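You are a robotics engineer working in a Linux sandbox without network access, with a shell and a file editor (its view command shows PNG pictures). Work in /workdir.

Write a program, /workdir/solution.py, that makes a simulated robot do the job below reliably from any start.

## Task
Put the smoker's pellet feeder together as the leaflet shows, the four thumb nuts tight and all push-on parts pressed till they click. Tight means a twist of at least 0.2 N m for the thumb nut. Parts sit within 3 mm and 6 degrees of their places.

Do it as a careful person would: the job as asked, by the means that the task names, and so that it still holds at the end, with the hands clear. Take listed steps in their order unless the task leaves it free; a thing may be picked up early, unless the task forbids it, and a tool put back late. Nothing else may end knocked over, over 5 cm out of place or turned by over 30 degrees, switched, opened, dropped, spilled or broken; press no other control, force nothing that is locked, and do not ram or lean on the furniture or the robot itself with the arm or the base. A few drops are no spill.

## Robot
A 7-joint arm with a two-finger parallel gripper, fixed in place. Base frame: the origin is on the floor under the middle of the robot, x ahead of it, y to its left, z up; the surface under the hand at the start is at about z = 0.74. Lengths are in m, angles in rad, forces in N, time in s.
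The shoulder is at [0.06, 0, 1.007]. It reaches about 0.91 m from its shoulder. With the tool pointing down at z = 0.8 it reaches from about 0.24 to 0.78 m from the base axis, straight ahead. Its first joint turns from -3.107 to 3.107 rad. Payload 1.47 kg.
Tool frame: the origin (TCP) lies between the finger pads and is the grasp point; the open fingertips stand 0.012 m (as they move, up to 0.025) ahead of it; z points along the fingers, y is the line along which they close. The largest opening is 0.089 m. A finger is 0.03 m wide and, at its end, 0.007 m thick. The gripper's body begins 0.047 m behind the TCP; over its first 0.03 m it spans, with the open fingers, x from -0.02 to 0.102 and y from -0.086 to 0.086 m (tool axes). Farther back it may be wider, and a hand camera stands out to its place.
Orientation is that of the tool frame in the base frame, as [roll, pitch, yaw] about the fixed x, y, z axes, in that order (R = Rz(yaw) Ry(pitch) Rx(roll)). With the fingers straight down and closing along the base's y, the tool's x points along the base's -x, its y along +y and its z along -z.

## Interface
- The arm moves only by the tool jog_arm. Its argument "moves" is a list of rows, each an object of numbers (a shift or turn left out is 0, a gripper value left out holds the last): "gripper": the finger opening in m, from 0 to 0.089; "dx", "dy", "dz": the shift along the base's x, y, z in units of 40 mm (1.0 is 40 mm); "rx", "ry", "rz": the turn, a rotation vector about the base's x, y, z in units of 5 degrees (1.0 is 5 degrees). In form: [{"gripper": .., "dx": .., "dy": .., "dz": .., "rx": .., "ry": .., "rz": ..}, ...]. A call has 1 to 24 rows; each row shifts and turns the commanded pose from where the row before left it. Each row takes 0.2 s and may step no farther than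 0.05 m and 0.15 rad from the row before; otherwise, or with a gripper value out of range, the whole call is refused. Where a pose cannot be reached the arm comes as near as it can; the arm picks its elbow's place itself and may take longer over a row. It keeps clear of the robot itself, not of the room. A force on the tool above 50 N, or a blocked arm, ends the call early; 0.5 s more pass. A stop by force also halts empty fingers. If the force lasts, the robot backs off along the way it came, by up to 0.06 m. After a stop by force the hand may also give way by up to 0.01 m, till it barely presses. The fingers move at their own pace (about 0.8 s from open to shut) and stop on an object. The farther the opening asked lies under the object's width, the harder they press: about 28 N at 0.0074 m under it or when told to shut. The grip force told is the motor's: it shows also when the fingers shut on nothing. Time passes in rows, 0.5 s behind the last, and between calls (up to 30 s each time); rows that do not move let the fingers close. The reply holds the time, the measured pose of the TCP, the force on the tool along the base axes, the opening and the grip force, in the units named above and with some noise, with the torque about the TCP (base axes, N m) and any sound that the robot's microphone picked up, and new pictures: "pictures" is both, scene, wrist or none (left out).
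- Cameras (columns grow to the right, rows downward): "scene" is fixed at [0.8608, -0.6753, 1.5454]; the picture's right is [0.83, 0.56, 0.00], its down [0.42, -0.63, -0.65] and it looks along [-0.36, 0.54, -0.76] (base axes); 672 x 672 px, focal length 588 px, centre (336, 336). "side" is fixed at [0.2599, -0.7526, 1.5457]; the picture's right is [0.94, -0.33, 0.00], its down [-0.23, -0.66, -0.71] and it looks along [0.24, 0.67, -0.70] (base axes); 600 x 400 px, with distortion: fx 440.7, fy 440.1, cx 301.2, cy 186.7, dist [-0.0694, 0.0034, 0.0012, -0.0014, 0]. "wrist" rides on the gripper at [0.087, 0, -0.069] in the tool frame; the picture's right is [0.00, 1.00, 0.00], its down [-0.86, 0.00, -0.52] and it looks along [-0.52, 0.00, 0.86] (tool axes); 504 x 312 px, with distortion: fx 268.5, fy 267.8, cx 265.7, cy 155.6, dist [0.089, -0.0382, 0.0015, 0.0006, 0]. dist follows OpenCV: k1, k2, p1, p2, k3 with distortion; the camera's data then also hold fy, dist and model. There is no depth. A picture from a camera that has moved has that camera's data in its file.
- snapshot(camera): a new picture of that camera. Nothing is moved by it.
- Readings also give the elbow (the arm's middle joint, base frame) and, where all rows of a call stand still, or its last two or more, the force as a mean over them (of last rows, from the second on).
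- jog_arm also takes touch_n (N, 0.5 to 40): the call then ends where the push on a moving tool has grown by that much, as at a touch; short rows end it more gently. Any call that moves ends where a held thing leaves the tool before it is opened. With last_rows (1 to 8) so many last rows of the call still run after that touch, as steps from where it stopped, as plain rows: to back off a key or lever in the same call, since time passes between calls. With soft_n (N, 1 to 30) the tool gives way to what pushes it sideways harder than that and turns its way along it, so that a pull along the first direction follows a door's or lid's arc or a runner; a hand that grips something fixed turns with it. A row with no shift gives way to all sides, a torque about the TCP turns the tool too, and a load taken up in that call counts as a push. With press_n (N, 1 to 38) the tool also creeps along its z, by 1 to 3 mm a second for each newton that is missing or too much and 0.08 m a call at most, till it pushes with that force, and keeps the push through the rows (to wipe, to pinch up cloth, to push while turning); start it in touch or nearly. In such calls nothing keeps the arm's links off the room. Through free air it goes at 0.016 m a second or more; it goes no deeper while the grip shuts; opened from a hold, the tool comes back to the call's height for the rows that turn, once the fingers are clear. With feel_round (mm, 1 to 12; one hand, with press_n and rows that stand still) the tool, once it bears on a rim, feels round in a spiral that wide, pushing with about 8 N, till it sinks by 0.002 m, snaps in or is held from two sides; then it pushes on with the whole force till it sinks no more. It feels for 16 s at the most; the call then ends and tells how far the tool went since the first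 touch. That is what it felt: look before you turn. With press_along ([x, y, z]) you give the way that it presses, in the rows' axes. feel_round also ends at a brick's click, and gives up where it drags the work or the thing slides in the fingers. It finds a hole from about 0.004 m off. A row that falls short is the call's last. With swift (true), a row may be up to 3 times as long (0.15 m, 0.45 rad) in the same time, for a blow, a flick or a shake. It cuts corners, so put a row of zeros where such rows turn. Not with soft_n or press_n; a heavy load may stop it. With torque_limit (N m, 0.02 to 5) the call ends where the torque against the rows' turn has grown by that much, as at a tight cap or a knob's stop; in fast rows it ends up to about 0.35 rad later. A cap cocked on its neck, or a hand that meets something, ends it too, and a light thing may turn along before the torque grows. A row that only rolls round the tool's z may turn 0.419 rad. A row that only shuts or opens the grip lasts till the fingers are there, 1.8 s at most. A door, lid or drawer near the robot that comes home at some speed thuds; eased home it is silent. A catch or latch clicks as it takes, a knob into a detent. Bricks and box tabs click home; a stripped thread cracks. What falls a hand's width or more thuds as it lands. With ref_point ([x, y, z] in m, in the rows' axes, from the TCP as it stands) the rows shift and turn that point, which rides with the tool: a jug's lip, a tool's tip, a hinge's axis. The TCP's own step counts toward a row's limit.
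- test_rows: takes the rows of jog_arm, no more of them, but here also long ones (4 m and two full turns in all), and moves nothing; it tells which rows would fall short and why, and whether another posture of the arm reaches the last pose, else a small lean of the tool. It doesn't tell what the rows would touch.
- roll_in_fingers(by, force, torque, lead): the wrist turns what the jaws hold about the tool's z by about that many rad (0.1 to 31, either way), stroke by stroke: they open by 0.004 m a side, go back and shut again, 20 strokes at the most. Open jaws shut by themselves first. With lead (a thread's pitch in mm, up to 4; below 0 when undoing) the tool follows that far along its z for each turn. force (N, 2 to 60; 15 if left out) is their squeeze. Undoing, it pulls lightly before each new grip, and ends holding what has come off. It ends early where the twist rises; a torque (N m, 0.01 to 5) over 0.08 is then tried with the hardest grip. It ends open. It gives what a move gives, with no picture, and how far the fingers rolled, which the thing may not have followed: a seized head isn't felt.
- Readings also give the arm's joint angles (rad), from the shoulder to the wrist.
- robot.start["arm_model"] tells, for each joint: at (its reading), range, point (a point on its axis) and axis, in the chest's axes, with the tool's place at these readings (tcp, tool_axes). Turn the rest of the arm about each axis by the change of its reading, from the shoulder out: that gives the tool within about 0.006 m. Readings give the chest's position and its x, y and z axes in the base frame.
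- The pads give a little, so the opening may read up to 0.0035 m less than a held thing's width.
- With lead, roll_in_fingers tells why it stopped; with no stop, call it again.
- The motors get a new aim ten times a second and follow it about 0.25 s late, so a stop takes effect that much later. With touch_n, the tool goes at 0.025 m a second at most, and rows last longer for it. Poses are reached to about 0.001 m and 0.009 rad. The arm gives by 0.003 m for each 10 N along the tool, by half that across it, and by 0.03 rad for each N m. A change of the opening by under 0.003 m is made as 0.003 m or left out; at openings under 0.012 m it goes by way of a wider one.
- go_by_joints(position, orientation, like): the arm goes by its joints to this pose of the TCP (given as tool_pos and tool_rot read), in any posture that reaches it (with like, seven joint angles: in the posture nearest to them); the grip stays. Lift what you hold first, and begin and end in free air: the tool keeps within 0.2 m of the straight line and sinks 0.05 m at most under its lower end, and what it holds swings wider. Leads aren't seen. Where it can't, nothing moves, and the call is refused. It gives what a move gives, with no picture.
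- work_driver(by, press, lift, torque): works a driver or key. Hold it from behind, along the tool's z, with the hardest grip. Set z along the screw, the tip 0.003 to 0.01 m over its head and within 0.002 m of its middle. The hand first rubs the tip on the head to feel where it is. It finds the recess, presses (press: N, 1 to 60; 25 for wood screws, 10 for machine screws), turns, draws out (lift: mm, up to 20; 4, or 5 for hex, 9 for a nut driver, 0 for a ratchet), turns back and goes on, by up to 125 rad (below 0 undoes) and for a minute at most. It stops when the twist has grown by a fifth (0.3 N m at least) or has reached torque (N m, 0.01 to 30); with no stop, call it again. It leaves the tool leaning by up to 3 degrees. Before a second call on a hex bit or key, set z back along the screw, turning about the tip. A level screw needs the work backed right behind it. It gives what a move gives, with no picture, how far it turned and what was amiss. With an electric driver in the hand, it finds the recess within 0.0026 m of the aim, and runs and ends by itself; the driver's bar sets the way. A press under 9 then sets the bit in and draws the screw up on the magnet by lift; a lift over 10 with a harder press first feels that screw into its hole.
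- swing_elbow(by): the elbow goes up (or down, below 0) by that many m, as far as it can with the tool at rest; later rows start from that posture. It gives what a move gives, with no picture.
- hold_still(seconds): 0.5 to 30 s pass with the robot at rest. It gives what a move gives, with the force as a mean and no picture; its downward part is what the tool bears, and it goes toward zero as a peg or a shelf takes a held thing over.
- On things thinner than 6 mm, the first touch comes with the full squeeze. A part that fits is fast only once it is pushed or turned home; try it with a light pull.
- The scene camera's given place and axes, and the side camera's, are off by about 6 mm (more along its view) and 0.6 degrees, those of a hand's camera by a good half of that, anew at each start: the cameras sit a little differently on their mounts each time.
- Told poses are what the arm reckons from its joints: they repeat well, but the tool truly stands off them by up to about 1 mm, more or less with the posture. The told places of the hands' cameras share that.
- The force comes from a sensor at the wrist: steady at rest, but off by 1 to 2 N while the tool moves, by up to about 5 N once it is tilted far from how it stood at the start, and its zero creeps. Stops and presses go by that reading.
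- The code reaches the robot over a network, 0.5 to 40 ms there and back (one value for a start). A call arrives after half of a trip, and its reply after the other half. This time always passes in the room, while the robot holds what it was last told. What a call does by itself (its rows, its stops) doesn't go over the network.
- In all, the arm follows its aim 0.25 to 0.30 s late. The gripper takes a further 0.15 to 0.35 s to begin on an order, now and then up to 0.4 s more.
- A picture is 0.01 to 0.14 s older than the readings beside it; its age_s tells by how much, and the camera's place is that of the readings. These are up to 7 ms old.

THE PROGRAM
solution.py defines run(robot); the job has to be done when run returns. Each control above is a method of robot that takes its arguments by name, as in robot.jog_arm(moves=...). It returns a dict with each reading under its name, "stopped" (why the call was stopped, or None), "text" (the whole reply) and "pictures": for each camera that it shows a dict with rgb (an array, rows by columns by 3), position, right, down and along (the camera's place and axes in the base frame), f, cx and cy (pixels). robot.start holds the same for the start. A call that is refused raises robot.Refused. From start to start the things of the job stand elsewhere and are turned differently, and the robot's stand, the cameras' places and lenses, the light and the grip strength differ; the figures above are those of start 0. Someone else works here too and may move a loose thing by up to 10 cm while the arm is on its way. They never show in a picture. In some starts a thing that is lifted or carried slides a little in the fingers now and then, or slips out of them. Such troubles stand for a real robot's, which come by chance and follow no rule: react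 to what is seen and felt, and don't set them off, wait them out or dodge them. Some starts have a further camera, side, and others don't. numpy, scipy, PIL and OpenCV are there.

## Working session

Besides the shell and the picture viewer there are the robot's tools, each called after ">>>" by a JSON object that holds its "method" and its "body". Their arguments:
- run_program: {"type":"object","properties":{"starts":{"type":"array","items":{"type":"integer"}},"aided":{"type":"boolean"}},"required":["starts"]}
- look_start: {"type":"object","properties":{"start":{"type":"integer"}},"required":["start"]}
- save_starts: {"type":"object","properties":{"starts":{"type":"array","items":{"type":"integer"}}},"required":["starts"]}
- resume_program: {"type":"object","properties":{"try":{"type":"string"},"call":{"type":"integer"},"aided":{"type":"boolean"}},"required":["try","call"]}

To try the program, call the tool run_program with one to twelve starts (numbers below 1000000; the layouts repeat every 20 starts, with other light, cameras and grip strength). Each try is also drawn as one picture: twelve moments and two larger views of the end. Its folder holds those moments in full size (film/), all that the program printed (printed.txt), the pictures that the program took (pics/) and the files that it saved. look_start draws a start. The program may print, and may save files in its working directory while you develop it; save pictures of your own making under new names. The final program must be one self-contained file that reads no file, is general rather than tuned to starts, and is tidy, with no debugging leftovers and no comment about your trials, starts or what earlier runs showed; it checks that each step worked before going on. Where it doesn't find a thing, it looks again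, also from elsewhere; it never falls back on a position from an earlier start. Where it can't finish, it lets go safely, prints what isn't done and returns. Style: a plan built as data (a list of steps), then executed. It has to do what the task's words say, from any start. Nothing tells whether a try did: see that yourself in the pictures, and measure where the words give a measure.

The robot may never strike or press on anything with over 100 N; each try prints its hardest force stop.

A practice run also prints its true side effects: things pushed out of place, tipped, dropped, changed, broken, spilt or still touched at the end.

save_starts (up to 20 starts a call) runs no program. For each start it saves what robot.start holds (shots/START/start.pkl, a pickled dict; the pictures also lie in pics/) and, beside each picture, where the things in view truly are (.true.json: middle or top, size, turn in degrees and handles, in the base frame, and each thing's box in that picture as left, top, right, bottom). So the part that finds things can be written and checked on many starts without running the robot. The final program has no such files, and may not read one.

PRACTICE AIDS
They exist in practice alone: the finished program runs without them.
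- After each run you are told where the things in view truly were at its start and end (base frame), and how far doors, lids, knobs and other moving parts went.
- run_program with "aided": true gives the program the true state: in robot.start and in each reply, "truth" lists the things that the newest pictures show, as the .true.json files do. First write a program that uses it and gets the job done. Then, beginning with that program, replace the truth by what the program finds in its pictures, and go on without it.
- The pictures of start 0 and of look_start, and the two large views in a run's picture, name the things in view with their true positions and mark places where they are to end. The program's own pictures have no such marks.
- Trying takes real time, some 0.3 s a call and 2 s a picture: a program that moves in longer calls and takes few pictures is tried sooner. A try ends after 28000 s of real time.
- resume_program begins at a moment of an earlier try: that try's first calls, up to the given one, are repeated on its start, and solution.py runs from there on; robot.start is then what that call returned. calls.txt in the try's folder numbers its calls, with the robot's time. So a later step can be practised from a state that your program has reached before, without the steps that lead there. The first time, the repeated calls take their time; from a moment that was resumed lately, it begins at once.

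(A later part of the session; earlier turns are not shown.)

>>> {"method": "run_program", "body": {"starts": [60,61,62,63,64,65,66,67,68,69,70,71]}}

```text
start 60: the program ran to its end; ended at 1235 s after 559 calls; force stops 0; side effects: none; picture: runs/028_start60/film.png
truly, at the start (base frame, m): fire pot middle [0.485, 0.23, 0.761], turned -118.0 degrees; burn grate middle [0.488, 0.314, 0.769], turned -87.0 degrees; auger middle [0.707, 0.037, 0.769], turned -105.0 degrees; trough cover middle [0.716, 0.232, 0.759], turned -97.0 degrees; feed throat middle [0.568, 0.418, 0.766], turned -64.0 degrees; finger guard middle [0.589, 0.28, 0.757], turned -79.0 degrees; gear motor middle [0.7, -0.241, 0.803], turned -94.0 degrees; igniter middle [0.559, -0.394, 0.779], turned -94.0 degrees; bearing cap middle [0.717, -0.141, 0.749], turned -103.0 degrees; coupling clip middle [0.374, -0.221, 0.75], turned -127.0 degrees; cooling fan middle [0.541, -0.253, 0.75], turned -89.0 degrees; fan cowl middle [0.75, -0.387, 0.756], turned -104.0 degrees; thumb nut middle [0.436, -0.355, 0.771], turned -94.0 degrees; thumb nut middle [0.432, -0.415, 0.771], turned -94.0 degrees; thumb nut middle [0.496, -0.359, 0.771], turned -94.0 degrees; thumb nut middle [0.492, -0.419, 0.771], turned -94.0 degrees
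truly, at the end (base frame, m): fire pot middle [0.571, 0.127, 0.77], turned -87.0 degrees; burn grate middle [0.572, 0.128, 0.781], turned -90.0 degrees; auger middle [0.57, 0.005, 0.812], turned -90.0 degrees; trough cover middle [0.571, 0.017, 0.827], turned -90.0 degrees; feed throat middle [0.572, -0.014, 0.861], turned -102.0 degrees; finger guard middle [0.572, -0.014, 0.888], turned -90.0 degrees; gear motor middle [0.571, -0.118, 0.812], turned -90.0 degrees; igniter middle [0.624, 0.152, 0.78], turned -34.0 degrees; bearing cap middle [0.57, -0.052, 0.827], turned -89.0 degrees; coupling clip middle [0.571, -0.081, 0.814], turned -90.0 degrees; cooling fan middle [0.571, -0.128, 0.872], turned -90.0 degrees; fan cowl middle [0.571, -0.128, 0.873], turned -90.0 degrees; thumb nut middle [0.512, -0.128, 0.772], turned -126.0 degrees; thumb nut middle [0.606, 0.058, 0.83], turned -57.0 degrees; thumb nut middle [0.628, -0.128, 0.772], turned -88.0 degrees; thumb nut middle [0.534, 0.058, 0.83], turned -77.0 degrees

start 61: the program ran to its end; ended at 1327 s after 583 calls; force stops 0; side effects: none; picture: runs/028_start61/film.png
truly, at the start (base frame, m): fire pot middle [0.547, 0.231, 0.761], turned -86.0 degrees; burn grate middle [0.447, 0.268, 0.769], turned -97.0 degrees; auger middle [0.719, -0.012, 0.769], turned -90.0 degrees; trough cover middle [0.705, 0.271, 0.759], turned -96.0 degrees; feed throat middle [0.811, 0.36, 0.766], turned -79.0 degrees; finger guard middle [0.583, 0.343, 0.757], turned -101.0 degrees; gear motor middle [0.7, -0.238, 0.803], turned -87.0 degrees; igniter middle [0.62, -0.359, 0.779], turned -89.0 degrees; bearing cap middle [0.711, -0.165, 0.749], turned -92.0 degrees; coupling clip middle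 [0.452, -0.197, 0.75], turned -78.0 degrees; cooling fan middle [0.439, -0.128, 0.75], turned -51.0 degrees; fan cowl middle [0.831, -0.308, 0.756], turned -57.0 degrees; thumb nut middle [0.495, -0.332, 0.771], turned -89.0 degrees; thumb nut middle [0.496, -0.392, 0.771], turned -89.0 degrees; thumb nut middle [0.555, -0.33, 0.771], turned -89.0 degrees; thumb nut middle [0.556, -0.39, 0.771], turned -89.0 degrees
truly, at the end (base frame, m): fire pot middle [0.57, 0.127, 0.77], turned -65.0 degrees; burn grate middle [0.571, 0.127, 0.781], turned -135.0 degrees; auger middle [0.57, 0.005, 0.812], turned -90.0 degrees; trough cover middle [0.571, 0.018, 0.827], turned -90.0 degrees; feed throat middle [0.571, -0.014, 0.861], turned -99.0 degrees; finger guard middle [0.571, -0.013, 0.888], turned -151.0 degrees; gear motor middle [0.57, -0.119, 0.812], turned -90.0 degrees; igniter middle [0.624, 0.152, 0.78], turned -34.0 degrees; bearing cap middle [0.57, -0.052, 0.827], turned -90.0 degrees; coupling clip middle [0.57, -0.082, 0.814], turned -90.0 degrees; cooling fan middle [0.57, -0.129, 0.872], turned -31.0 degrees; fan cowl middle [0.57, -0.129, 0.873], turned -30.0 degrees; thumb nut middle [0.534, 0.058, 0.83], turned -58.0 degrees; thumb nut middle [0.512, -0.128, 0.772], turned -108.0 degrees; thumb nut middle [0.606, 0.058, 0.83], turned -63.0 degrees; thumb nut middle [0.628, -0.128, 0.772], turned -79.0 degrees
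trouble at call 291 it isn't where it was

start 62: the program ran to its end; ended at 1234 s after 546 calls; force stops 0; side effects: none; picture: runs/028_start62/film.png
truly, at the start (base frame, m): fire pot middle [0.492, 0.224, 0.761], turned -81.0 degrees; burn grate middle [0.459, 0.333, 0.769], turned -66.0 degrees; auger middle [0.738, -0.001, 0.769], turned -88.0 degrees; trough cover middle [0.704, 0.253, 0.759], turned -93.0 degrees; feed throat middle [0.679, 0.434, 0.766], turned -102.0 degrees; finger guard middle [0.602, 0.291, 0.757], turned -85.0 degrees; gear motor middle [0.697, -0.253, 0.803], turned -88.0 degrees; igniter middle [0.513, -0.411, 0.779], turned -118.0 degrees; bearing cap middle [0.688, -0.126, 0.749], turned -91.0 degrees; coupling clip middle [0.404, -0.14, 0.75], turned -106.0 degrees; cooling fan middle [0.508, -0.218, 0.75], turned -75.0 degrees; fan cowl middle [0.843, -0.315, 0.756], turned -92.0 degrees; thumb nut middle [0.417, -0.325, 0.771], turned -118.0 degrees; thumb nut middle [0.388, -0.378, 0.771], turned -118.0 degrees; thumb nut middle [0.47, -0.354, 0.771], turned -118.0 degrees; thumb nut middle [0.441, -0.407, 0.771], turned -118.0 degrees
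truly, at the end (base frame, m): fire pot middle [0.57, 0.127, 0.77], turned -58.0 degrees; burn grate middle [0.571, 0.128, 0.781], turned -90.0 degrees; auger middle [0.57, 0.005, 0.812], turned -90.0 degrees; trough cover middle [0.569, 0.018, 0.827], turned -90.0 degrees; feed throat middle [0.57, -0.014, 0.861], turned -138.0 degrees; finger guard middle [0.57, -0.015, 0.888], turned -90.0 degrees; gear motor middle [0.57, -0.119, 0.812], turned -90.0 degrees; igniter middle [0.624, 0.152, 0.78], turned -61.0 degrees; bearing cap middle [0.569, -0.053, 0.827], turned -90.0 degrees; coupling clip middle [0.571, -0.081, 0.814], turned -90.0 degrees; cooling fan middle [0.57, -0.128, 0.872], turned -30.0 degrees; fan cowl middle [0.57, -0.128, 0.873], turned -90.0 degrees; thumb nut middle [0.512, -0.128, 0.772], turned -180.0 degrees; thumb nut middle [0.628, -0.128, 0.772], turned -99.0 degrees; thumb nut middle [0.606, 0.058, 0.83], turned -84.0 degrees; thumb nut middle [0.534, 0.058, 0.83], turned -95.0 degrees

start 63: the program ran to its end; ended at 1414 s after 643 calls; force stops 0; side effects: none; picture: runs/028_start63/film.png
truly, at the start (base frame, m): fire pot middle [0.509, 0.258, 0.761], turned -61.0 degrees; burn grate middle [0.444, 0.373, 0.769], turned -84.0 degrees; auger middle [0.684, -0.02, 0.769], turned -91.0 degrees; trough cover middle [0.717, 0.167, 0.759], turned -82.0 degrees; feed throat middle [0.778, 0.375, 0.766], turned -78.0 degrees; finger guard middle [0.604, 0.226, 0.757], turned -62.0 degrees; gear motor middle [0.709, -0.248, 0.803], turned -91.0 degrees; igniter middle [0.6, -0.424, 0.779], turned -107.0 degrees; bearing cap middle [0.748, -0.047, 0.749], turned -81.0 degrees; coupling clip middle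 [0.447, -0.15, 0.75], turned -93.0 degrees; cooling fan middle [0.529, -0.242, 0.75], turned -101.0 degrees; fan cowl middle [0.845, -0.266, 0.756], turned -105.0 degrees; thumb nut middle [0.489, -0.359, 0.771], turned -107.0 degrees; thumb nut middle [0.472, -0.417, 0.771], turned -107.0 degrees; thumb nut middle [0.546, -0.376, 0.771], turned -107.0 degrees; thumb nut middle [0.529, -0.434, 0.771], turned -107.0 degrees
truly, at the end (base frame, m): fire pot middle [0.57, 0.127, 0.77], turned -28.0 degrees; burn grate middle [0.57, 0.127, 0.781], turned -93.0 degrees; auger middle [0.571, 0.006, 0.812], turned -90.0 degrees; trough cover middle [0.57, 0.017, 0.827], turned -90.0 degrees; feed throat middle [0.57, -0.014, 0.861], turned -114.0 degrees; finger guard middle [0.571, -0.015, 0.888], turned -90.0 degrees; gear motor middle [0.571, -0.119, 0.812], turned -91.0 degrees; igniter middle [0.624, 0.152, 0.78], turned -49.0 degrees; bearing cap middle [0.57, -0.052, 0.827], turned -91.0 degrees; coupling clip middle [0.571, -0.081, 0.814], turned 89.0 degrees; cooling fan middle [0.57, -0.128, 0.872], turned -90.0 degrees; fan cowl middle [0.57, -0.128, 0.873], turned -90.0 degrees; thumb nut middle [0.512, -0.128, 0.772], turned -121.0 degrees; thumb nut middle [0.606, 0.058, 0.83], turned -66.0 degrees; thumb nut middle [0.534, 0.058, 0.83], turned -74.0 degrees; thumb nut middle [0.628, -0.128, 0.772], turned -95.0 degrees
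trouble at call 404 it slipped out of the fingers
trouble at call 609 it isn't where it was

start 64: the program ran to its end; ended at 1559 s after 639 calls; force stops 0; side effects: none; picture: runs/028_start64/film.png
truly, at the start (base frame, m): fire pot middle [0.497, 0.262, 0.761], turned -130.0 degrees; burn grate middle [0.433, 0.371, 0.769], turned -115.0 degrees; auger middle [0.758, 0.05, 0.769], turned -88.0 degrees; trough cover middle [0.778, 0.263, 0.759], turned -98.0 degrees; feed throat middle [0.594, 0.419, 0.766], turned -68.0 degrees; finger guard middle [0.63, 0.323, 0.757], turned -105.0 degrees; gear motor middle [0.682, -0.239, 0.803], turned -82.0 degrees; igniter middle [0.613, -0.384, 0.779], turned -88.0 degrees; bearing cap middle [0.716, -0.108, 0.749], turned -88.0 degrees; coupling clip middle [0.402, -0.2, 0.75], turned -59.0 degrees; cooling fan middle [0.555, -0.253, 0.75], turned -113.0 degrees; fan cowl middle [0.721, -0.387, 0.756], turned -118.0 degrees; thumb nut middle [0.487, -0.357, 0.771], turned -88.0 degrees; thumb nut middle [0.489, -0.417, 0.771], turned -88.0 degrees; thumb nut middle [0.547, -0.355, 0.771], turned -88.0 degrees; thumb nut middle [0.549, -0.415, 0.771], turned -88.0 degrees
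truly, at the end (base frame, m): fire pot middle [0.344, 0.205, 0.769], turned -178.0 degrees; burn grate middle [0.433, 0.371, 0.769], turned -115.0 degrees; auger middle [0.758, 0.05, 0.769], turned -88.0 degrees; trough cover middle [0.778, 0.263, 0.759], turned -98.0 degrees; feed throat middle [0.594, 0.419, 0.766], turned -68.0 degrees; finger guard middle [0.63, 0.323, 0.757], turned -105.0 degrees; gear motor middle [0.682, -0.239, 0.803], turned -82.0 degrees; igniter middle [0.613, -0.384, 0.779], turned -88.0 degrees; bearing cap middle [0.716, -0.108, 0.749], turned -88.0 degrees; coupling clip middle [0.402, -0.2, 0.75], turned -59.0 degrees; cooling fan middle [0.555, -0.253, 0.75], turned -113.0 degrees; fan cowl middle [0.721, -0.387, 0.756], turned -118.0 degrees; thumb nut middle [0.487, -0.357, 0.771], turned -88.0 degrees; thumb nut middle [0.489, -0.417, 0.771], turned -88.0 degrees; thumb nut middle [0.547, -0.355, 0.771], turned -88.0 degrees; thumb nut middle [0.549, -0.415, 0.771], turned -88.0 degrees
trouble at call 48 it isn't where it was
trouble at call 127 it isn't where it was
trouble at call 204 it isn't to be seen
trouble at call 269 it isn't to be seen
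trouble at call 345 it isn't to be seen
trouble at call 421 it isn't to be seen
trouble at call 496 it isn't to be seen
trouble at call 562 it isn't to be seen
trouble at call 639 it isn't to be seen
fire pot: it isn't to be seen
not done: fire pot, igniter, burn grate, auger, bearing cap, trough cover, thumb nut, thumb nut, gear motor, thumb nut, thumb nut, coupling clip, cooling fan, fan cowl, feed throat, finger guard

start 65: the program ran to its end; ended at 1227 s after 556 calls; force stops 0; side effects: none; picture: runs/028_start65/film.png
truly, at the start (base frame, m): fire pot middle [0.413, 0.147, 0.761], turned -68.0 degrees; burn grate middle [0.446, 0.255, 0.769], turned -113.0 degrees; auger middle [0.705, 0.06, 0.769], turned -85.0 degrees; trough cover middle [0.731, 0.271, 0.759], turned -99.0 degrees; feed throat middle [0.6, 0.408, 0.766], turned -107.0 degrees; finger guard middle [0.574, 0.227, 0.757], turned -83.0 degrees; gear motor middle [0.698, -0.255, 0.803], turned -88.0 degrees; igniter middle [0.569, -0.393, 0.779], turned -89.0 degrees; bearing cap middle [0.74, -0.089, 0.749], turned -58.0 degrees; coupling clip middle [0.454, -0.245, 0.75], turned -54.0 degrees; cooling fan middle [0.583, -0.256, 0.75], turned -100.0 degrees; fan cowl middle [0.704, -0.385, 0.756], turned -71.0 degrees; thumb nut middle [0.443, -0.364, 0.771], turned -89.0 degrees; thumb nut middle [0.444, -0.424, 0.771], turned -89.0 degrees; thumb nut middle [0.503, -0.364, 0.771], turned -89.0 degrees; thumb nut middle [0.504, -0.424, 0.771], turned -89.0 degrees
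truly, at the end (base frame, m): fire pot middle [0.57, 0.127, 0.77], turned -58.0 degrees; burn grate middle [0.571, 0.128, 0.781], turned -135.0 degrees; auger middle [0.57, 0.005, 0.812], turned -90.0 degrees; trough cover middle [0.57, 0.017, 0.827], turned -90.0 degrees; feed throat middle [0.57, -0.015, 0.861], turned -148.0 degrees; finger guard middle [0.57, -0.016, 0.888], turned -90.0 degrees; gear motor middle [0.57, -0.118, 0.812], turned -90.0 degrees; igniter middle [0.624, 0.152, 0.78], turned -50.0 degrees; bearing cap middle [0.57, -0.052, 0.827], turned -90.0 degrees; coupling clip middle [0.57, -0.081, 0.814], turned -90.0 degrees; cooling fan middle [0.57, -0.128, 0.872], turned -90.0 degrees; fan cowl middle [0.57, -0.128, 0.873], turned -30.0 degrees; thumb nut middle [0.628, -0.128, 0.772], turned -67.0 degrees; thumb nut middle [0.606, 0.058, 0.83], turned -52.0 degrees; thumb nut middle [0.512, -0.128, 0.772], turned -108.0 degrees; thumb nut middle [0.534, 0.058, 0.83], turned -54.0 degrees

start 66: the program ran to its end; ended at 1289 s after 585 calls; force stops 0; side effects: none; picture: runs/028_start66/film.png
truly, at the start (base frame, m): fire pot middle [0.438, 0.215, 0.761], turned -72.0 degrees; burn grate middle [0.525, 0.377, 0.769], turned -78.0 degrees; auger middle [0.713, -0.001, 0.769], turned -95.0 degrees; trough cover middle [0.701, 0.248, 0.759], turned -92.0 degrees; feed throat middle [0.615, 0.395, 0.766], turned -117.0 degrees; finger guard middle [0.535, 0.227, 0.757], turned -124.0 degrees; gear motor middle [0.675, -0.242, 0.803], turned -92.0 degrees; igniter middle [0.611, -0.395, 0.779], turned -76.0 degrees; bearing cap middle [0.698, -0.14, 0.749], turned -66.0 degrees; coupling clip middle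 [0.429, -0.131, 0.75], turned -94.0 degrees; cooling fan middle [0.497, -0.275, 0.75], turned -107.0 degrees; fan cowl middle [0.745, -0.352, 0.756], turned -116.0 degrees; thumb nut middle [0.482, -0.396, 0.771], turned -76.0 degrees; thumb nut middle [0.497, -0.454, 0.771], turned -76.0 degrees; thumb nut middle [0.541, -0.381, 0.771], turned -76.0 degrees; thumb nut middle [0.555, -0.44, 0.771], turned -76.0 degrees
truly, at the end (base frame, m): fire pot middle [0.57, 0.128, 0.77], turned -42.0 degrees; burn grate middle [0.571, 0.128, 0.781], turned -90.0 degrees; auger middle [0.57, 0.006, 0.812], turned -90.0 degrees; trough cover middle [0.571, 0.018, 0.827], turned -89.0 degrees; feed throat middle [0.572, -0.014, 0.861], turned -162.0 degrees; finger guard middle [0.572, -0.014, 0.888], turned -150.0 degrees; gear motor middle [0.57, -0.119, 0.812], turned -90.0 degrees; igniter middle [0.624, 0.152, 0.78], turned -24.0 degrees; bearing cap middle [0.57, -0.052, 0.827], turned -90.0 degrees; coupling clip middle [0.57, -0.081, 0.814], turned -90.0 degrees; cooling fan middle [0.57, -0.128, 0.872], turned -90.0 degrees; fan cowl middle [0.57, -0.128, 0.873], turned -90.0 degrees; thumb nut middle [0.606, 0.058, 0.83], turned -57.0 degrees; thumb nut middle [0.512, -0.128, 0.772], turned -123.0 degrees; thumb nut middle [0.628, -0.128, 0.772], turned -93.0 degrees; thumb nut middle [0.534, 0.058, 0.83], turned -52.0 degrees
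trouble at call 47 it slipped out of the fingers

start 67: the program ran to its end; ended at 1284 s after 581 calls; force stops 0; side effects: none; picture: runs/028_start67/film.png
truly, at the start (base frame, m): fire pot middle [0.564, 0.226, 0.761], turned -120.0 degrees; burn grate middle [0.439, 0.295, 0.769], turned -121.0 degrees; auger middle [0.715, 0.067, 0.769], turned -110.0 degrees; trough cover middle [0.698, 0.254, 0.759], turned -80.0 degrees; feed throat middle [0.599, 0.448, 0.766], turned -105.0 degrees; finger guard middle [0.582, 0.36, 0.757], turned -72.0 degrees; gear motor middle [0.706, -0.241, 0.803], turned -81.0 degrees; igniter middle [0.53, -0.439, 0.779], turned -120.0 degrees; bearing cap middle [0.742, -0.153, 0.749], turned -110.0 degrees; coupling clip middle [0.506, -0.218, 0.75], turned -113.0 degrees; cooling fan middle [0.438, -0.22, 0.75], turned -110.0 degrees; fan cowl middle [0.707, -0.384, 0.756], turned -78.0 degrees; thumb nut middle [0.437, -0.351, 0.771], turned -120.0 degrees; thumb nut middle [0.407, -0.403, 0.771], turned -120.0 degrees; thumb nut middle [0.489, -0.381, 0.771], turned -120.0 degrees; thumb nut middle [0.459, -0.433, 0.771], turned -120.0 degrees
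truly, at the end (base frame, m): fire pot middle [0.57, 0.128, 0.77], turned -99.0 degrees; burn grate middle [0.571, 0.128, 0.781], turned -135.0 degrees; auger middle [0.57, 0.006, 0.812], turned -90.0 degrees; trough cover middle [0.57, 0.017, 0.827], turned -90.0 degrees; feed throat middle [0.571, -0.014, 0.861], turned -147.0 degrees; finger guard middle [0.571, -0.013, 0.888], turned -90.0 degrees; gear motor middle [0.571, -0.119, 0.812], turned -89.0 degrees; igniter middle [0.624, 0.152, 0.78], turned -77.0 degrees; bearing cap middle [0.57, -0.052, 0.827], turned -90.0 degrees; coupling clip middle [0.57, -0.081, 0.814], turned -89.0 degrees; cooling fan middle [0.571, -0.128, 0.872], turned -88.0 degrees; fan cowl middle [0.571, -0.128, 0.873], turned -89.0 degrees; thumb nut middle [0.628, -0.128, 0.772], turned -116.0 degrees; thumb nut middle [0.512, -0.128, 0.772], turned 173.0 degrees; thumb nut middle [0.606, 0.058, 0.83], turned -90.0 degrees; thumb nut middle [0.534, 0.058, 0.83], turned -98.0 degrees
trouble at call 38 it isn't where it was

start 68: the program ran to its end; ended at 1241 s after 550 calls; force stops 0; side effects: none; picture: runs/028_start68/film.png
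truly, at the start (base frame, m): fire pot middle [0.462, 0.258, 0.761], turned -58.0 degrees; burn grate middle [0.464, 0.367, 0.769], turned -108.0 degrees; auger middle [0.686, 0.047, 0.769], turned -90.0 degrees; trough cover middle [0.73, 0.219, 0.759], turned -89.0 degrees; feed throat middle [0.733, 0.366, 0.766], turned -103.0 degrees; finger guard middle [0.563, 0.316, 0.757], turned -83.0 degrees; gear motor middle [0.702, -0.249, 0.803], turned -84.0 degrees; igniter middle [0.627, -0.434, 0.779], turned -109.0 degrees; bearing cap middle [0.69, -0.145, 0.749], turned -88.0 degrees; coupling clip middle [0.439, -0.267, 0.75], turned -75.0 degrees; cooling fan middle [0.44, -0.125, 0.75], turned -120.0 degrees; fan cowl middle [0.83, -0.349, 0.756], turned -120.0 degrees; thumb nut middle [0.518, -0.366, 0.771], turned -109.0 degrees; thumb nut middle [0.499, -0.423, 0.771], turned -109.0 degrees; thumb nut middle [0.575, -0.385, 0.771], turned -109.0 degrees; thumb nut middle [0.556, -0.442, 0.771], turned -109.0 degrees
truly, at the end (base frame, m): fire pot middle [0.57, 0.128, 0.77], turned -43.0 degrees; burn grate middle [0.571, 0.128, 0.781], turned -135.0 degrees; auger middle [0.569, 0.006, 0.812], turned -90.0 degrees; trough cover middle [0.569, 0.018, 0.827], turned -89.0 degrees; feed throat middle [0.57, -0.014, 0.861], turned -137.0 degrees; finger guard middle [0.57, -0.014, 0.888], turned -89.0 degrees; gear motor middle [0.57, -0.119, 0.812], turned -90.0 degrees; igniter middle [0.624, 0.152, 0.78], turned -53.0 degrees; bearing cap middle [0.57, -0.052, 0.827], turned -90.0 degrees; coupling clip middle [0.57, -0.082, 0.814], turned -90.0 degrees; cooling fan middle [0.57, -0.129, 0.872], turned -90.0 degrees; fan cowl middle [0.57,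 -0.129, 0.873], turned -89.0 degrees; thumb nut middle [0.512, -0.128, 0.772], turned -126.0 degrees; thumb nut middle [0.534, 0.058, 0.83], turned -69.0 degrees; thumb nut middle [0.628, -0.128, 0.772], turned -98.0 degrees; thumb nut middle [0.606, 0.058, 0.83], turned -77.0 degrees

start 69: the program ran to its end; ended at 1225 s after 556 calls; force stops 0; side effects: none; picture: runs/028_start69/film.png
truly, at the start (base frame, m): fire pot middle [0.392, 0.137, 0.761], turned -113.0 degrees; burn grate middle [0.521, 0.376, 0.769], turned -97.0 degrees; auger middle [0.72, 0.055, 0.769], turned -110.0 degrees; trough cover middle [0.698, 0.278, 0.759], turned -94.0 degrees; feed throat middle [0.614, 0.394, 0.766], turned -105.0 degrees; finger guard middle [0.549, 0.243, 0.757], turned -127.0 degrees; gear motor middle [0.693, -0.23, 0.803], turned -93.0 degrees; igniter middle [0.567, -0.364, 0.779], turned -79.0 degrees; bearing cap middle [0.72, -0.141, 0.749], turned -74.0 degrees; coupling clip middle [0.38, -0.207, 0.75], turned -61.0 degrees; cooling fan middle [0.452, -0.181, 0.75], turned -71.0 degrees; fan cowl middle [0.705, -0.418, 0.756], turned -111.0 degrees; thumb nut middle [0.439, -0.359, 0.771], turned -79.0 degrees; thumb nut middle [0.45, -0.418, 0.771], turned -79.0 degrees; thumb nut middle [0.497, -0.347, 0.771], turned -79.0 degrees; thumb nut middle [0.509, -0.406, 0.771], turned -79.0 degrees
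truly, at the end (base frame, m): fire pot middle [0.571, 0.128, 0.77], turned -74.0 degrees; burn grate middle [0.571, 0.128, 0.781], turned -136.0 degrees; auger middle [0.57, 0.006, 0.812], turned -90.0 degrees; trough cover middle [0.57, 0.018, 0.827], turned -90.0 degrees; feed throat middle [0.571, -0.015, 0.861], turned -141.0 degrees; finger guard middle [0.571, -0.015, 0.888], turned -150.0 degrees; gear motor middle [0.569, -0.119, 0.812], turned -90.0 degrees; igniter middle [0.624, 0.152, 0.78], turned -23.0 degrees; bearing cap middle [0.57, -0.052, 0.827], turned -91.0 degrees; coupling clip middle [0.569, -0.082, 0.814], turned -90.0 degrees; cooling fan middle [0.569, -0.129, 0.872], turned -90.0 degrees; fan cowl middle [0.569, -0.129, 0.873], turned -90.0 degrees; thumb nut middle [0.627, -0.128, 0.772], turned -71.0 degrees; thumb nut middle [0.606, 0.058, 0.83], turned -42.0 degrees; thumb nut middle [0.511, -0.128, 0.772], turned -122.0 degrees; thumb nut middle [0.534, 0.058, 0.83], turned -67.0 degrees

start 70: the program ran to its end; ended at 1225 s after 561 calls; force stops 0; side effects: none; picture: runs/028_start70/film.png
truly, at the start (base frame, m): fire pot middle [0.469, 0.242, 0.761], turned -117.0 degrees; burn grate middle [0.403, 0.326, 0.769], turned -84.0 degrees; auger middle [0.698, 0.004, 0.769], turned -97.0 degrees; trough cover middle [0.697, 0.262, 0.759], turned -95.0 degrees; feed throat middle [0.641, 0.4, 0.766], turned -112.0 degrees; finger guard middle [0.583, 0.306, 0.757], turned -93.0 degrees; gear motor middle [0.693, -0.243, 0.803], turned -85.0 degrees; igniter middle [0.634, -0.376, 0.779], turned -65.0 degrees; bearing cap middle [0.727, -0.171, 0.749], turned -82.0 degrees; coupling clip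 middle [0.41, -0.138, 0.75], turned -79.0 degrees; cooling fan middle [0.523, -0.222, 0.75], turned -60.0 degrees; fan cowl middle [0.743, -0.336, 0.756], turned -80.0 degrees; thumb nut middle [0.508, -0.402, 0.771], turned -65.0 degrees; thumb nut middle [0.533, -0.456, 0.771], turned -65.0 degrees; thumb nut middle [0.562, -0.376, 0.771], turned -65.0 degrees; thumb nut middle [0.588, -0.43, 0.771], turned -65.0 degrees
truly, at the end (base frame, m): fire pot middle [0.571, 0.127, 0.77], turned -84.0 degrees; burn grate middle [0.571, 0.128, 0.781], turned -135.0 degrees; auger middle [0.57, 0.006, 0.812], turned -90.0 degrees; trough cover middle [0.57, 0.017, 0.827], turned -89.0 degrees; feed throat middle [0.57, -0.015, 0.861], turned -147.0 degrees; finger guard middle [0.57, -0.015, 0.888], turned -149.0 degrees; gear motor middle [0.571, -0.119, 0.812], turned -90.0 degrees; igniter middle [0.624, 0.152, 0.78], turned -22.0 degrees; bearing cap middle [0.57, -0.052, 0.827], turned -90.0 degrees; coupling clip middle [0.571, -0.082, 0.814], turned -90.0 degrees; cooling fan middle [0.571, -0.129, 0.872], turned -30.0 degrees; fan cowl middle [0.571, -0.129, 0.873], turned -90.0 degrees; thumb nut middle [0.534, 0.058, 0.83], turned -39.0 degrees; thumb nut middle [0.628, -0.128, 0.772], turned -55.0 degrees; thumb nut middle [0.606, 0.058, 0.83], turned -41.0 degrees; thumb nut middle [0.512, -0.128, 0.772], turned -84.0 degrees

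start 71: the program ran to its end; ended at 1274 s after 582 calls; force stops 0; side effects: none; picture: runs/028_start71/film.png
truly, at the start (base frame, m): fire pot middle [0.435, 0.114, 0.761], turned -120.0 degrees; burn grate middle [0.549, 0.391, 0.769], turned -114.0 degrees; auger middle [0.709, 0.075, 0.769], turned -81.0 degrees; trough cover middle [0.708, 0.281, 0.759], turned -88.0 degrees; feed throat middle [0.737, 0.4, 0.766], turned -97.0 degrees; finger guard middle [0.489, 0.262, 0.757], turned -71.0 degrees; gear motor middle [0.719, -0.24, 0.803], turned -86.0 degrees; igniter middle [0.62, -0.393, 0.779], turned -80.0 degrees; bearing cap middle [0.713, -0.128, 0.749], turned -60.0 degrees; coupling clip middle [0.463, -0.147, 0.75], turned -105.0 degrees; cooling fan middle [0.575, -0.264, 0.75], turned -68.0 degrees; fan cowl middle [0.854, -0.276, 0.756], turned -57.0 degrees; thumb nut middle [0.492, -0.386, 0.771], turned -80.0 degrees; thumb nut middle [0.502, -0.445, 0.771], turned -80.0 degrees; thumb nut middle [0.551, -0.375, 0.771], turned -80.0 degrees; thumb nut middle [0.561, -0.434, 0.771], turned -80.0 degrees
truly, at the end (base frame, m): fire pot middle [0.57, 0.128, 0.77], turned -88.0 degrees; burn grate middle [0.571, 0.129, 0.781], turned -135.0 degrees; auger middle [0.57, 0.006, 0.812], turned -90.0 degrees; trough cover middle [0.569, 0.018, 0.827], turned -90.0 degrees; feed throat middle [0.569, -0.014, 0.861], turned -122.0 degrees; finger guard middle [0.569, -0.014, 0.888], turned -90.0 degrees; gear motor middle [0.57, -0.119, 0.812], turned -90.0 degrees; igniter middle [0.624, 0.152, 0.78], turned -38.0 degrees; bearing cap middle [0.57, -0.052, 0.827], turned -90.0 degrees; coupling clip middle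 [0.57, -0.082, 0.814], turned 90.0 degrees; cooling fan middle [0.57, -0.129, 0.872], turned -30.0 degrees; fan cowl middle [0.57, -0.129, 0.873], turned -30.0 degrees; thumb nut middle [0.534, 0.058, 0.83], turned -68.0 degrees; thumb nut middle [0.628, -0.128, 0.772], turned -65.0 degrees; thumb nut middle [0.606, 0.058, 0.83], turned -54.0 degrees; thumb nut middle [0.512, -0.128, 0.772], turned -97.0 degrees
trouble at call 515 a move was refused: it found no way there; nothing moved
```

```bash
cd /workdir; dev/sm 028; grep -v "^   #" runs/028_start64/log.txt | cut -c1-170 | sed -n 1,110p
```

```text
start60 g 28 igniter:snap cap:snap T.35 T.27 T.38 T.32 clip:snap(top) fan:snap(top) cowl:snap
start61 g 28 igniter:snap cap:snap T.27 T.28 
    motor L466 it isn't where it was T.32 T.28 clip:snap fan:snap cowl:snap
start62 g 28 igniter:snap cap:snap T.29 T.28 T.28 T.27 clip:snap(top) fan:snap cowl:snap
start63 g 28 igniter:snap cap:snap T.27 T.32 T.30 
    nut L627 it slipped out of the fingers T.28 clip:snap fan:snap 
    cowl L833 SLIDE [ 0.14 -0. -1.14] [-0.14 0. 0.14] FR:cowl L851 FR:cowl L875 cowl:snap 
    guard L962 it isn't where it was
start64 g 28 
    pot L75 it isn't where it was 
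    pot L173 it isn't where it was 
    pot L254 it isn't to be seen 
    pot L322 it isn't to be seen 
    pot L402 it isn't to be seen 
    pot L482 it isn't to be seen 
    pot L561 it isn't to be seen 
    pot L630 it isn't to be seen 
    pot L711 it isn't to be seen
start65 g 28 igniter:snap cap:snap T.30 T.32 T.30 T.27 clip:snap(top) fan:snap cowl:snap
start66 g 28 
    pot L76 it slipped out of the fingers igniter:snap 
    auger L247 SLIDE [ 0.01 -0. 2.26] [ 0. -0. 0.26] cap:snap 
    cover L333 SLIDE [ 0.03 -0.01 3.1 ] [-0. 0. -0.02] T.27 T.27 
    nut L560 SLIDE [-0. -0. 1.84] [-0. 0. 0.] T.28 T.31 clip:snap(top) fan:snap cowl:snap
start67 g 28 
    pot L62 it isn't where it was igniter:snap cap:snap T.33 T.35 T.28 T.27 clip:snap(top) FR:fan L773 fan:snap cowl:snap(top)
start68 g 28 igniter:snap cap:snap T.28 T.34 T.29 T.27 clip:snap(top) fan:snap cowl:snap
start69 g 28 igniter:snap cap:snap T.29 T.27 T.29 T.32 clip:snap(top) fan:snap cowl:snap
start70 g 28 igniter:snap cap:snap T.30 T.28 T.31 T.29 clip:snap(top) fan:snap cowl:snap
start71 g 28 igniter:snap cap:snap T.38 T.30 T.29 T.31 clip:snap FR:fan L771 fan:snap 
    cowl L808 a move was refused: it found no way there; nothing moved cowl:snap
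   unwind
  look 1 call 5
  look 2 call 7
  look 3 call 9
   unwind
  look 4 call 14
  look 5 call 16
  look 6 call 18
  look 7 call 20
  look 8 call 22
  look 9 call 24
   unwind
  look 10 call 29
  look 11 call 31
  look 12 call 33
  look 13 call 35
  look 14 call 37
  look 15 call 39
found housing [572.3   2.2 739. ] y-89.8 t0.0 s0.73
found leaflet [819.1 -74.2 740. ] y-90.2 t0.0 s0.67
found cradle [760.7  52.  739. ] y-88.5 t0.0 s0.00
found board [ 556.3 -385.4  739. ] y-88.0 t0.0 s0.52
found gear motor [ 685.8 -247.1  739. ] y-82.0 t0.0 s0.73
found trough cover [779.4 265.7 739. ] y-97.8 t0.0 s0.81
found fan cowl [ 724.6 -386.5  739. ] y2.6 t0.0 s0.81
found thumb nut [ 552.7 -415.5  751. ] y-2.0 t0.0 s0.81
found thumb nut [ 550.4 -355.6  751. ] y6.6 t0.0 s0.81
found thumb nut [ 492.5 -417.7  751. ] y1.7 t0.0 s0.80
found thumb nut [ 490.3 -357.4  751. ] y-9.0 t0.0 s0.80
found finger guard [631.4 325.2 739. ] y14.7 t0.0 s0.79
found coupling clip [ 404.9 -200.3  739. ] y121.4 t0.0 s0.74
found burn grate [433.  373.9 739. ] y20.2 t0.0 s0.67
found feed throat [594.8 422.4 739. ] y1.2 t0.0 s0.71
found fire pot [498.3 263.8 739. ] y0.6 t0.0 s0.67
found auger [760.7  52.  768. ] y-88.5 t90.0 s0.66
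found bearing cap [ 718.3 -106.4  739. ] y92.1 t0.0 s0.76
found cooling fan [ 558.  -252.3  739. ] y6.8 t0.0 s0.76
found igniter [ 616.  -383.2  751. ] y-12.7 t0.0 s0.58
STEP fire pot cpu 123 t 103.7
  look 16 call 43
  look 17 call 45
 seen fire pot [497.2 264.7 739. ] y0.6 t0.0 s0.80
  look 18 call 47
 seen fire pot [486.1 237.  739. ] y0.6 t0.0 s0.23
TROUBLE it isn't where it was
 search
  look 19 call 50
  look 20 call 52
  look 21 call 54
  look 22 call 56
  look 23 call 58
  look 24 call 60
 IDENT fire pot [466.2 217.1 781. ] y179.7 t180.0 s0.82 => fire pot [466.4 217.4 781. ] y179.5 t180.0 s0.63 foot 739 cpu 12
 SEARCH -> fire pot [466.4 217.4 781. ] y0.5 t180.0 s0.63
  look 25 call 62
 seen fire pot [463.8 217.5 781. ] y0.6 t180.0 s0.69
  look 26 call 64
 seen fire pot [463.6 216.7 781. ] y0.6 t180.0 s0.60
 approach fire pot [463.6 216.7 781. ] y0.6 t180.0 s0.63 cost 223.7 False
   feel [ -4.59 -19.29 -28.84] 5
   shut
  look 27 call 70
 took fire pot [461.1 215.8 780.1] y-4.3 t179.3 s0.63 hold [-10.1   -2.68  -9.66]
 PUT DOWN [346.41 185.67 769.02] 90.0
   feel [ 0.  0. 30.] 13
  look 28 call 73
   feel [   0.     -0.   -138.43] 5
   feel [ -0.  -0. -30.] 4
   open 69
 search
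  look 29 call 83
  look 30 call 85
  look 31 call 87
  look 32 call 89
  look 33 call 91
  look 34 call 93
 IDENT fire pot [346.  186.4 768.9] y2.6 t90.0 s0.67 => fire pot [346.3 186.8 768.9] y3.1 t90.0 s0.50 foot 739 cpu 14
  look 35 call 96
  look 36 call 98
  look 37 call 100
  look 38 call 102
  look 39 call 105
  look 40 call 107
  look 41 call 109
  look 42 call 111
  look 43 call 113
  look 44 call 115
  look 45 call 117
  look 46 call 119
  look 47 call 122
 IDENT fire pot [344.8 227.9 768.9] y-177.8 t90.0 s0.71 => fire pot [341.8 184.7 768.9] y2.9 t90.0 s0.53 foot 739 cpu 13
 SEARCH -> fire pot [341.8 184.7 768.9] y2.9 t90.0 s0.53
  look 48 call 124
 seen fire pot [342.8 185.7 768.9] y2.8 t90.0 s0.48
  look 49 call 126
 seen fire pot [343.5 189.  768.9] y3.4 t90.0 s0.35
TROUBLE it isn't where it was
 search
  look 50 call 130
  look 51 call 132
  look 52 call 134
  look 53 call 136
  look 54 call 138
  look 55 call 140
 IDENT fire pot [344.2 228.5 768.9] y-177.2 t90.0 s0.67 => fire pot [346.2 186.7 768.9] y3.4 t90.0 s0.49 foot 739 cpu 12
  look 56 call 143
  look 57 call 145
  look 58 call 147
  look 59 call 149
  look 60 call 151
```

View /workdir/runs/028_start64/film.png

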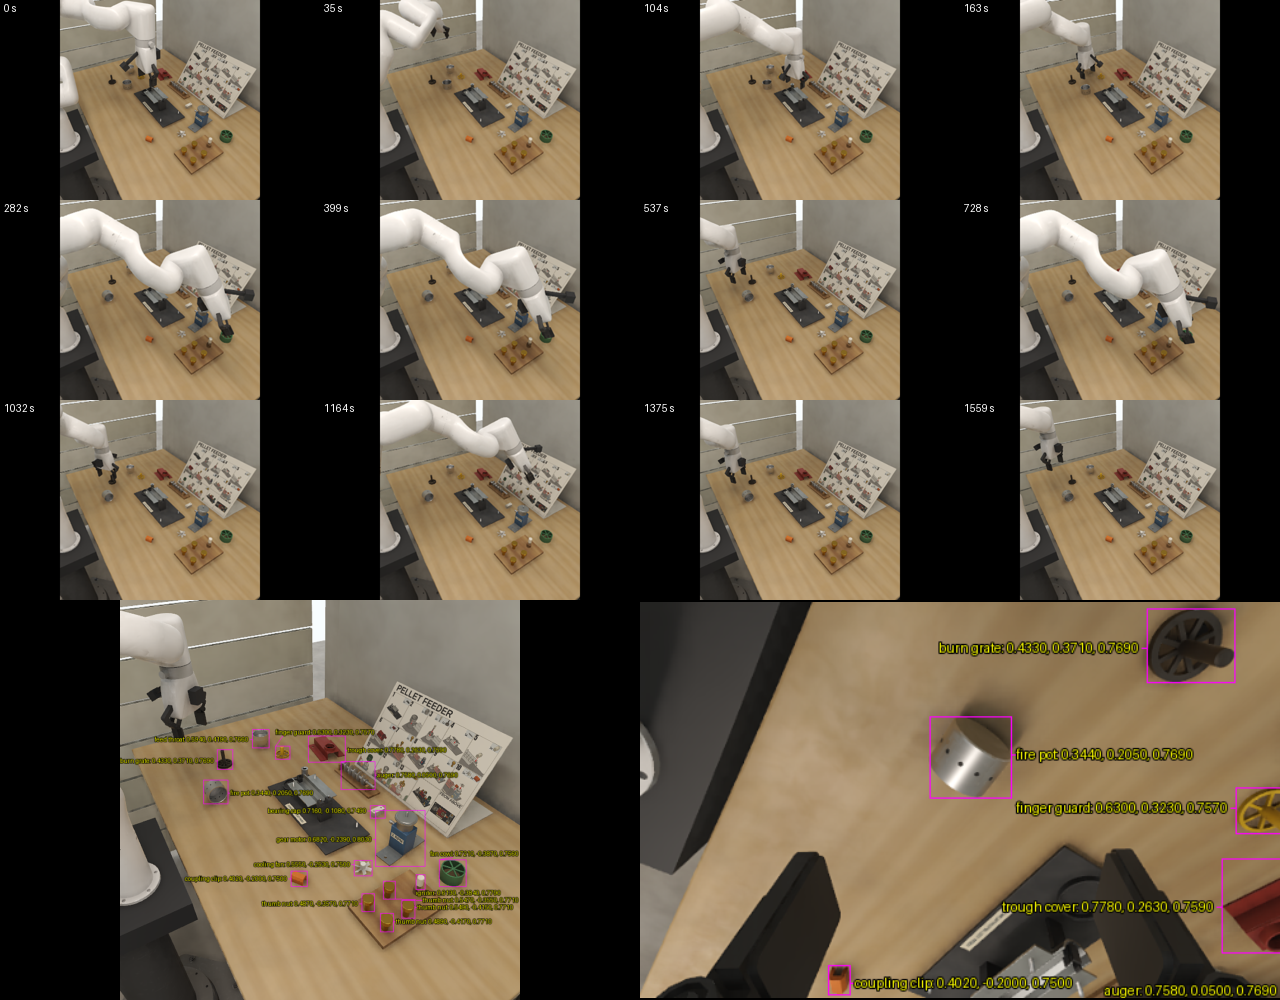

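```bash
cd /workdir && cat dev/t23.py; cat dev/tl.py; cat dev/r; grep -E "IDENT|TROUBLE" runs/028_start64/log.txt | cut -c1-150 | head -40
```

```text
from tl import *
import sys
ims=[]
for a in sys.argv[2:]:
    st,n=a.split(':'); s=snap(sys.argv[1]+'_start'+st,int(n)); t=s.held or s.part
    tr=[x for x in s.d['truth'] if x['name']==t.kind.name]
    if tr: print(a,{k:v for k,v in tr[0].items() if k not in('name',)}); t=t.at(shifted(t.pose,np.array(tr[0]['centre'])*1e3-t.middle)) if len(tr)==1 else t
    R=int(min(150,t.shape.radius*1.5*268/norm(t.middle-s.view.pose[:3,3])+4)); u=np.clip(s.view.project(t.middle),(R,R),(504-R,312-R)).astype(int)
    im=cv2.resize(s.view.rgb[u[1]-R:u[1]+R,u[0]-R:u[0]+R,::-1].astype(np.uint8),(300,300),interpolation=cv2.INTER_CUBIC); cv2.putText(im,a,(4,14),0,0.5,(255,255,0),1); ims.append(im)
grid(ims,4)
from core import *
import pickle,glob,time
np.set_printoptions(suppress=True,linewidth=200,precision=2)
def toolof(st):
    return pose(np.array(st['tool_pos'])*1e3,Rotation.from_euler('xyz',st['tool_rot']).as_rotvec(degrees=True))
def loadviews(files,cam=None):
    V=[];tr=[]
    for f in files:
        p,st,t=pickle.load(open(f,'rb'))
        if cam is None: cam=Camera(p,toolof(st))
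        V.append(View(cam,p['rgb'],toolof(st),st['gripper_width']*1e3)); tr+=t or []
    return V,tr
def draw(view,things,s=2,crop=None,gain=1.3,others=(),hand=False):
    im=cv2.resize(view.rgb[...,::-1].copy(),None,fx=s,fy=s,interpolation=cv2.INTER_CUBIC); im=(255*np.clip(im/255*gain,0,1)**0.75).astype(np.uint8)
    for t in things:
        for u in view.outline(t,[o for o in (*things,*others) if o is not t])[1]:
            cv2.circle(im,tuple(np.round(((u+.5)*s-.5)*16).astype(int).tolist()),9,(0,255,0),-1,cv2.LINE_AA,4)
    if hand:
        m=cv2.resize(view.finger_mask().astype(np.uint8),None,fx=s,fy=s,interpolation=0); cv2.drawContours(im,cv2.findContours(m,cv2.RETR_LIST,1)[0],-1,(255,0,255),1)
    if crop is not None: im=im[int(crop[1]*s):int(crop[3]*s),int(crop[0]*s):int(crop[2]*s)]
    return im
def zoom(view,things,R=None,px=300,**k):
    t=things[0]; R=R or int(min(150,t.shape.radius*1.2*268/norm(t.middle-view.pose[:3,3])+4))
    u=np.clip(view.project(t.middle),(R,R),(504-R,312-R)).astype(int)
    return cv2.resize(draw(view,things,px/(2*R),(u[0]-R,u[1]-R,u[0]+R,u[1]+R),**k),(px,px))
def grid(ims,cols,out='/tmp/a.png'):
    ims=list(ims)
    while len(ims)%cols: ims.append(np.zeros_like(ims[0]))
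    cv2.imwrite(out,np.vstack([np.hstack(ims[i:i+cols]) for i in range(0,len(ims),cols)]))
def yawof(T): return np.degrees(np.arctan2(T[1,0],T[0,0]))
KINDS=[POT,IGNITER,GRATE,AUGER,CAP,COVER,NUT,MOTOR,CLIP,FAN,COWL,THROAT,GUARD]
def truthings(tr,z=740):
    out=[]
    for t in tr:
        k=[k for k in KINDS if k.name==t['name']]
        if not k: continue
        T=pose((t['centre'][0]*1e3,t['centre'][1]*1e3,z),(0,0,t['yaw']))
        if k[0] is MOTOR: T=T@pose((10,0,0))
        T=T@k[0].stand
        if all(o.kind is not k[0] or norm(o.pose[:3,3]-T[:3,3])>5 for o in out): out.append(Thing(k[0],T))
    return out
def calibrated(s):
    V,tr=loadviews([f'../runs/014_start{s}/{k}.pkl' for k in 's0 s1 s2 s3 s4 s5 b0 b1 b2 b3 b4'.split()])
    h=Thing(HOUSING,pose((570,0,740),(0,0,-90)))
    h.pose=fit([h],V[5:],[20,20,2,0,0,20],reaches=(12,9,6,4,3,2,1.5),calibrate=True)@h.pose
    V[0].camera.table_tone=np.median(np.vstack([v.tone[::4,::4].reshape(-1,3) for v in V[:6]]),0)
    return V,h,truthings(tr,h.pose[2,3])
def cached(s):
    mount,tone,hp,T=pickle.load(open('cal12.pkl','rb'))[s]
    V,tr=loadviews([f'../runs/014_start{s}/{k}.pkl' for k in 's0 s1 s2 s3 s4 s5 b0 b1 b2 b3 b4'.split()])
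    V[0].camera.mount=mount; V[0].camera.table_tone=tone
    return V,Thing(HOUSING,hp),truthings(tr,hp[2,3])
ALL={k.name:k for k in KINDS+[HOUSING,LEAFLET,BOARD,CRADLE]}
class Snap: pass
def snap(run,n,cam=None):
    d=pickle.load(open(f'/workdir/runs/{run}/v{n:03d}.pkl','rb')); s=Snap()
    if cam is None: cam=Camera.__new__(Camera); vars(cam).update(d['camera'])
    s.cam=cam; s.view=View(cam,d['rgb'],d['tool'],d['opening']); s.d=d
    mk=lambda t: Thing(ALL[t[0]],*t[1:])
    s.assembly,s.fixtures,s.loose=([mk(t) for t in d[k]] for k in ('assembly','fixtures','loose'))
    s.things=s.assembly+s.fixtures+s.loose; s.table=d['table']
    s.part=d['part'] and mk(d['part'])
    s.held=s.part.at(d['tool']@d['grasp']['hold']) if d['holding'] and s.part and d['grasp'] else None
    return s
def snaps(run,ns):
    last=snap(run,ns[-1]); return [snap(run,n,last.cam) for n in ns]
def desc(T): return '%s %s y%.1f t%.1f s%.2f' % (T.kind.name, T.pose[:3, 3].round(1), heading(T.pose[:3, 0]), angle_between(T.pose[:3, 2], UP), T.score)
#!/bin/bash
export OMP_NUM_THREADS=1 OPENBLAS_NUM_THREADS=1 PYTHONPATH=/workdir/dev:$PYTHONPATH
cd /workdir/dev; timeout ${T:-550} python3 "$@"
TROUBLE it isn't where it was
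 IDENT fire pot [466.2 217.1 781. ] y179.7 t180.0 s0.82 => fire pot [466.4 217.4 781. ] y179.5 t180.0 s0.63 foot 739 cpu 12
 IDENT fire pot [346.  186.4 768.9] y2.6 t90.0 s0.67 => fire pot [346.3 186.8 768.9] y3.1 t90.0 s0.50 foot 739 cpu 14
 IDENT fire pot [344.8 227.9 768.9] y-177.8 t90.0 s0.71 => fire pot [341.8 184.7 768.9] y2.9 t90.0 s0.53 foot 739 cpu 13
TROUBLE it isn't where it was
 IDENT fire pot [344.2 228.5 768.9] y-177.2 t90.0 s0.67 => fire pot [346.2 186.7 768.9] y3.4 t90.0 s0.49 foot 739 cpu 12
 IDENT fire pot [346.  185.6 768.9] y2.3 t90.0 s0.70 => fire pot [346.8 185.5 768.9] y5.8 t90.0 s0.50 foot 739 cpu 12
 IDENT fire pot [344.6 228.1 768.9] y-177.9 t90.0 s0.71 => fire pot [341.6 184.6 768.9] y2.6 t90.0 s0.52 foot 739 cpu 11
TROUBLE it isn't to be seen
 IDENT fire pot [346.1 185.7 768.9] y2.6 t90.0 s0.70 => fire pot [346.4 185.6 768.9] y5.6 t90.0 s0.50 foot 739 cpu 12
 IDENT fire pot [345.8 186.2 768.9] y2.0 t90.0 s0.71 => fire pot [346.  186.8 768.9] y2.9 t90.0 s0.50 foot 739 cpu 12
TROUBLE it isn't to be seen
 IDENT fire pot [344.  228.4 768.9] y-177.2 t90.0 s0.67 => fire pot [346.  187.1 768.9] y3.0 t90.0 s0.48 foot 739 cpu 12
 IDENT fire pot [346.  185.9 768.9] y2.2 t90.0 s0.70 => fire pot [346.8 185.6 768.9] y5.9 t90.0 s0.49 foot 739 cpu 12
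 IDENT fire pot [344.4 228.  768.9] y-177.5 t90.0 s0.70 => fire pot [341.8 184.8 768.9] y2.4 t90.0 s0.54 foot 739 cpu 11
TROUBLE it isn't to be seen
 IDENT fire pot [344.1 228.3 768.9] y-177.1 t90.0 s0.67 => fire pot [346.7 185.8 768.9] y5.7 t90.0 s0.49 foot 739 cpu 12
 IDENT fire pot [346.  185.8 768.9] y2.3 t90.0 s0.71 => fire pot [341.9 184.8 768.9] y2.6 t90.0 s0.55 foot 739 cpu 11
 IDENT fire pot [346.1 186.2 768.9] y2.3 t90.0 s0.71 => fire pot [341.7 184.8 768.9] y2.7 t90.0 s0.52 foot 739 cpu 12
TROUBLE it isn't to be seen
 IDENT fire pot [344.3 228.5 768.9] y-177.1 t90.0 s0.68 => fire pot [341.7 184.7 768.9] y2.1 t90.0 s0.54 foot 739 cpu 11
 IDENT fire pot [344.4 227.5 768.9] y-177.6 t90.0 s0.72 => fire pot [341.5 185.1 768.9] y2.1 t90.0 s0.56 foot 739 cpu 13
 IDENT fire pot [344.5 227.8 768.9] y-177.4 t90.0 s0.71 => fire pot [347.1 224.7 768.9] y-177.6 t90.0 s0.51 foot 739 cpu 12
TROUBLE it isn't to be seen
 IDENT fire pot [346.2 186.1 768.9] y2.2 t90.0 s0.70 => fire pot [347.  185.8 768.9] y5.7 t90.0 s0.50 foot 739 cpu 12
 IDENT fire pot [344.3 227.8 768.9] y-177.1 t90.0 s0.70 => fire pot [341.7 184.7 768.9] y2.7 t90.0 s0.54 foot 739 cpu 12
TROUBLE it isn't to be seen
 IDENT fire pot [348.4 207.6 739. ] y11.8 t0.0 s0.42 => fire pot [346.9 224.5 768.9] y-177.2 t90.0 s0.51 foot 739 cpu 11
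 IDENT fire pot [346.2 185.8 768.9] y2.0 t90.0 s0.74 => fire pot [341.8 184.9 768.9] y2.7 t90.0 s0.54 foot 739 cpu 12
 IDENT fire pot [344.4 228.1 768.9] y-177.6 t90.0 s0.71 => fire pot [347.6 224.8 768.9] y-178.6 t90.0 s0.51 foot 739 cpu 12
TROUBLE it isn't to be seen
```

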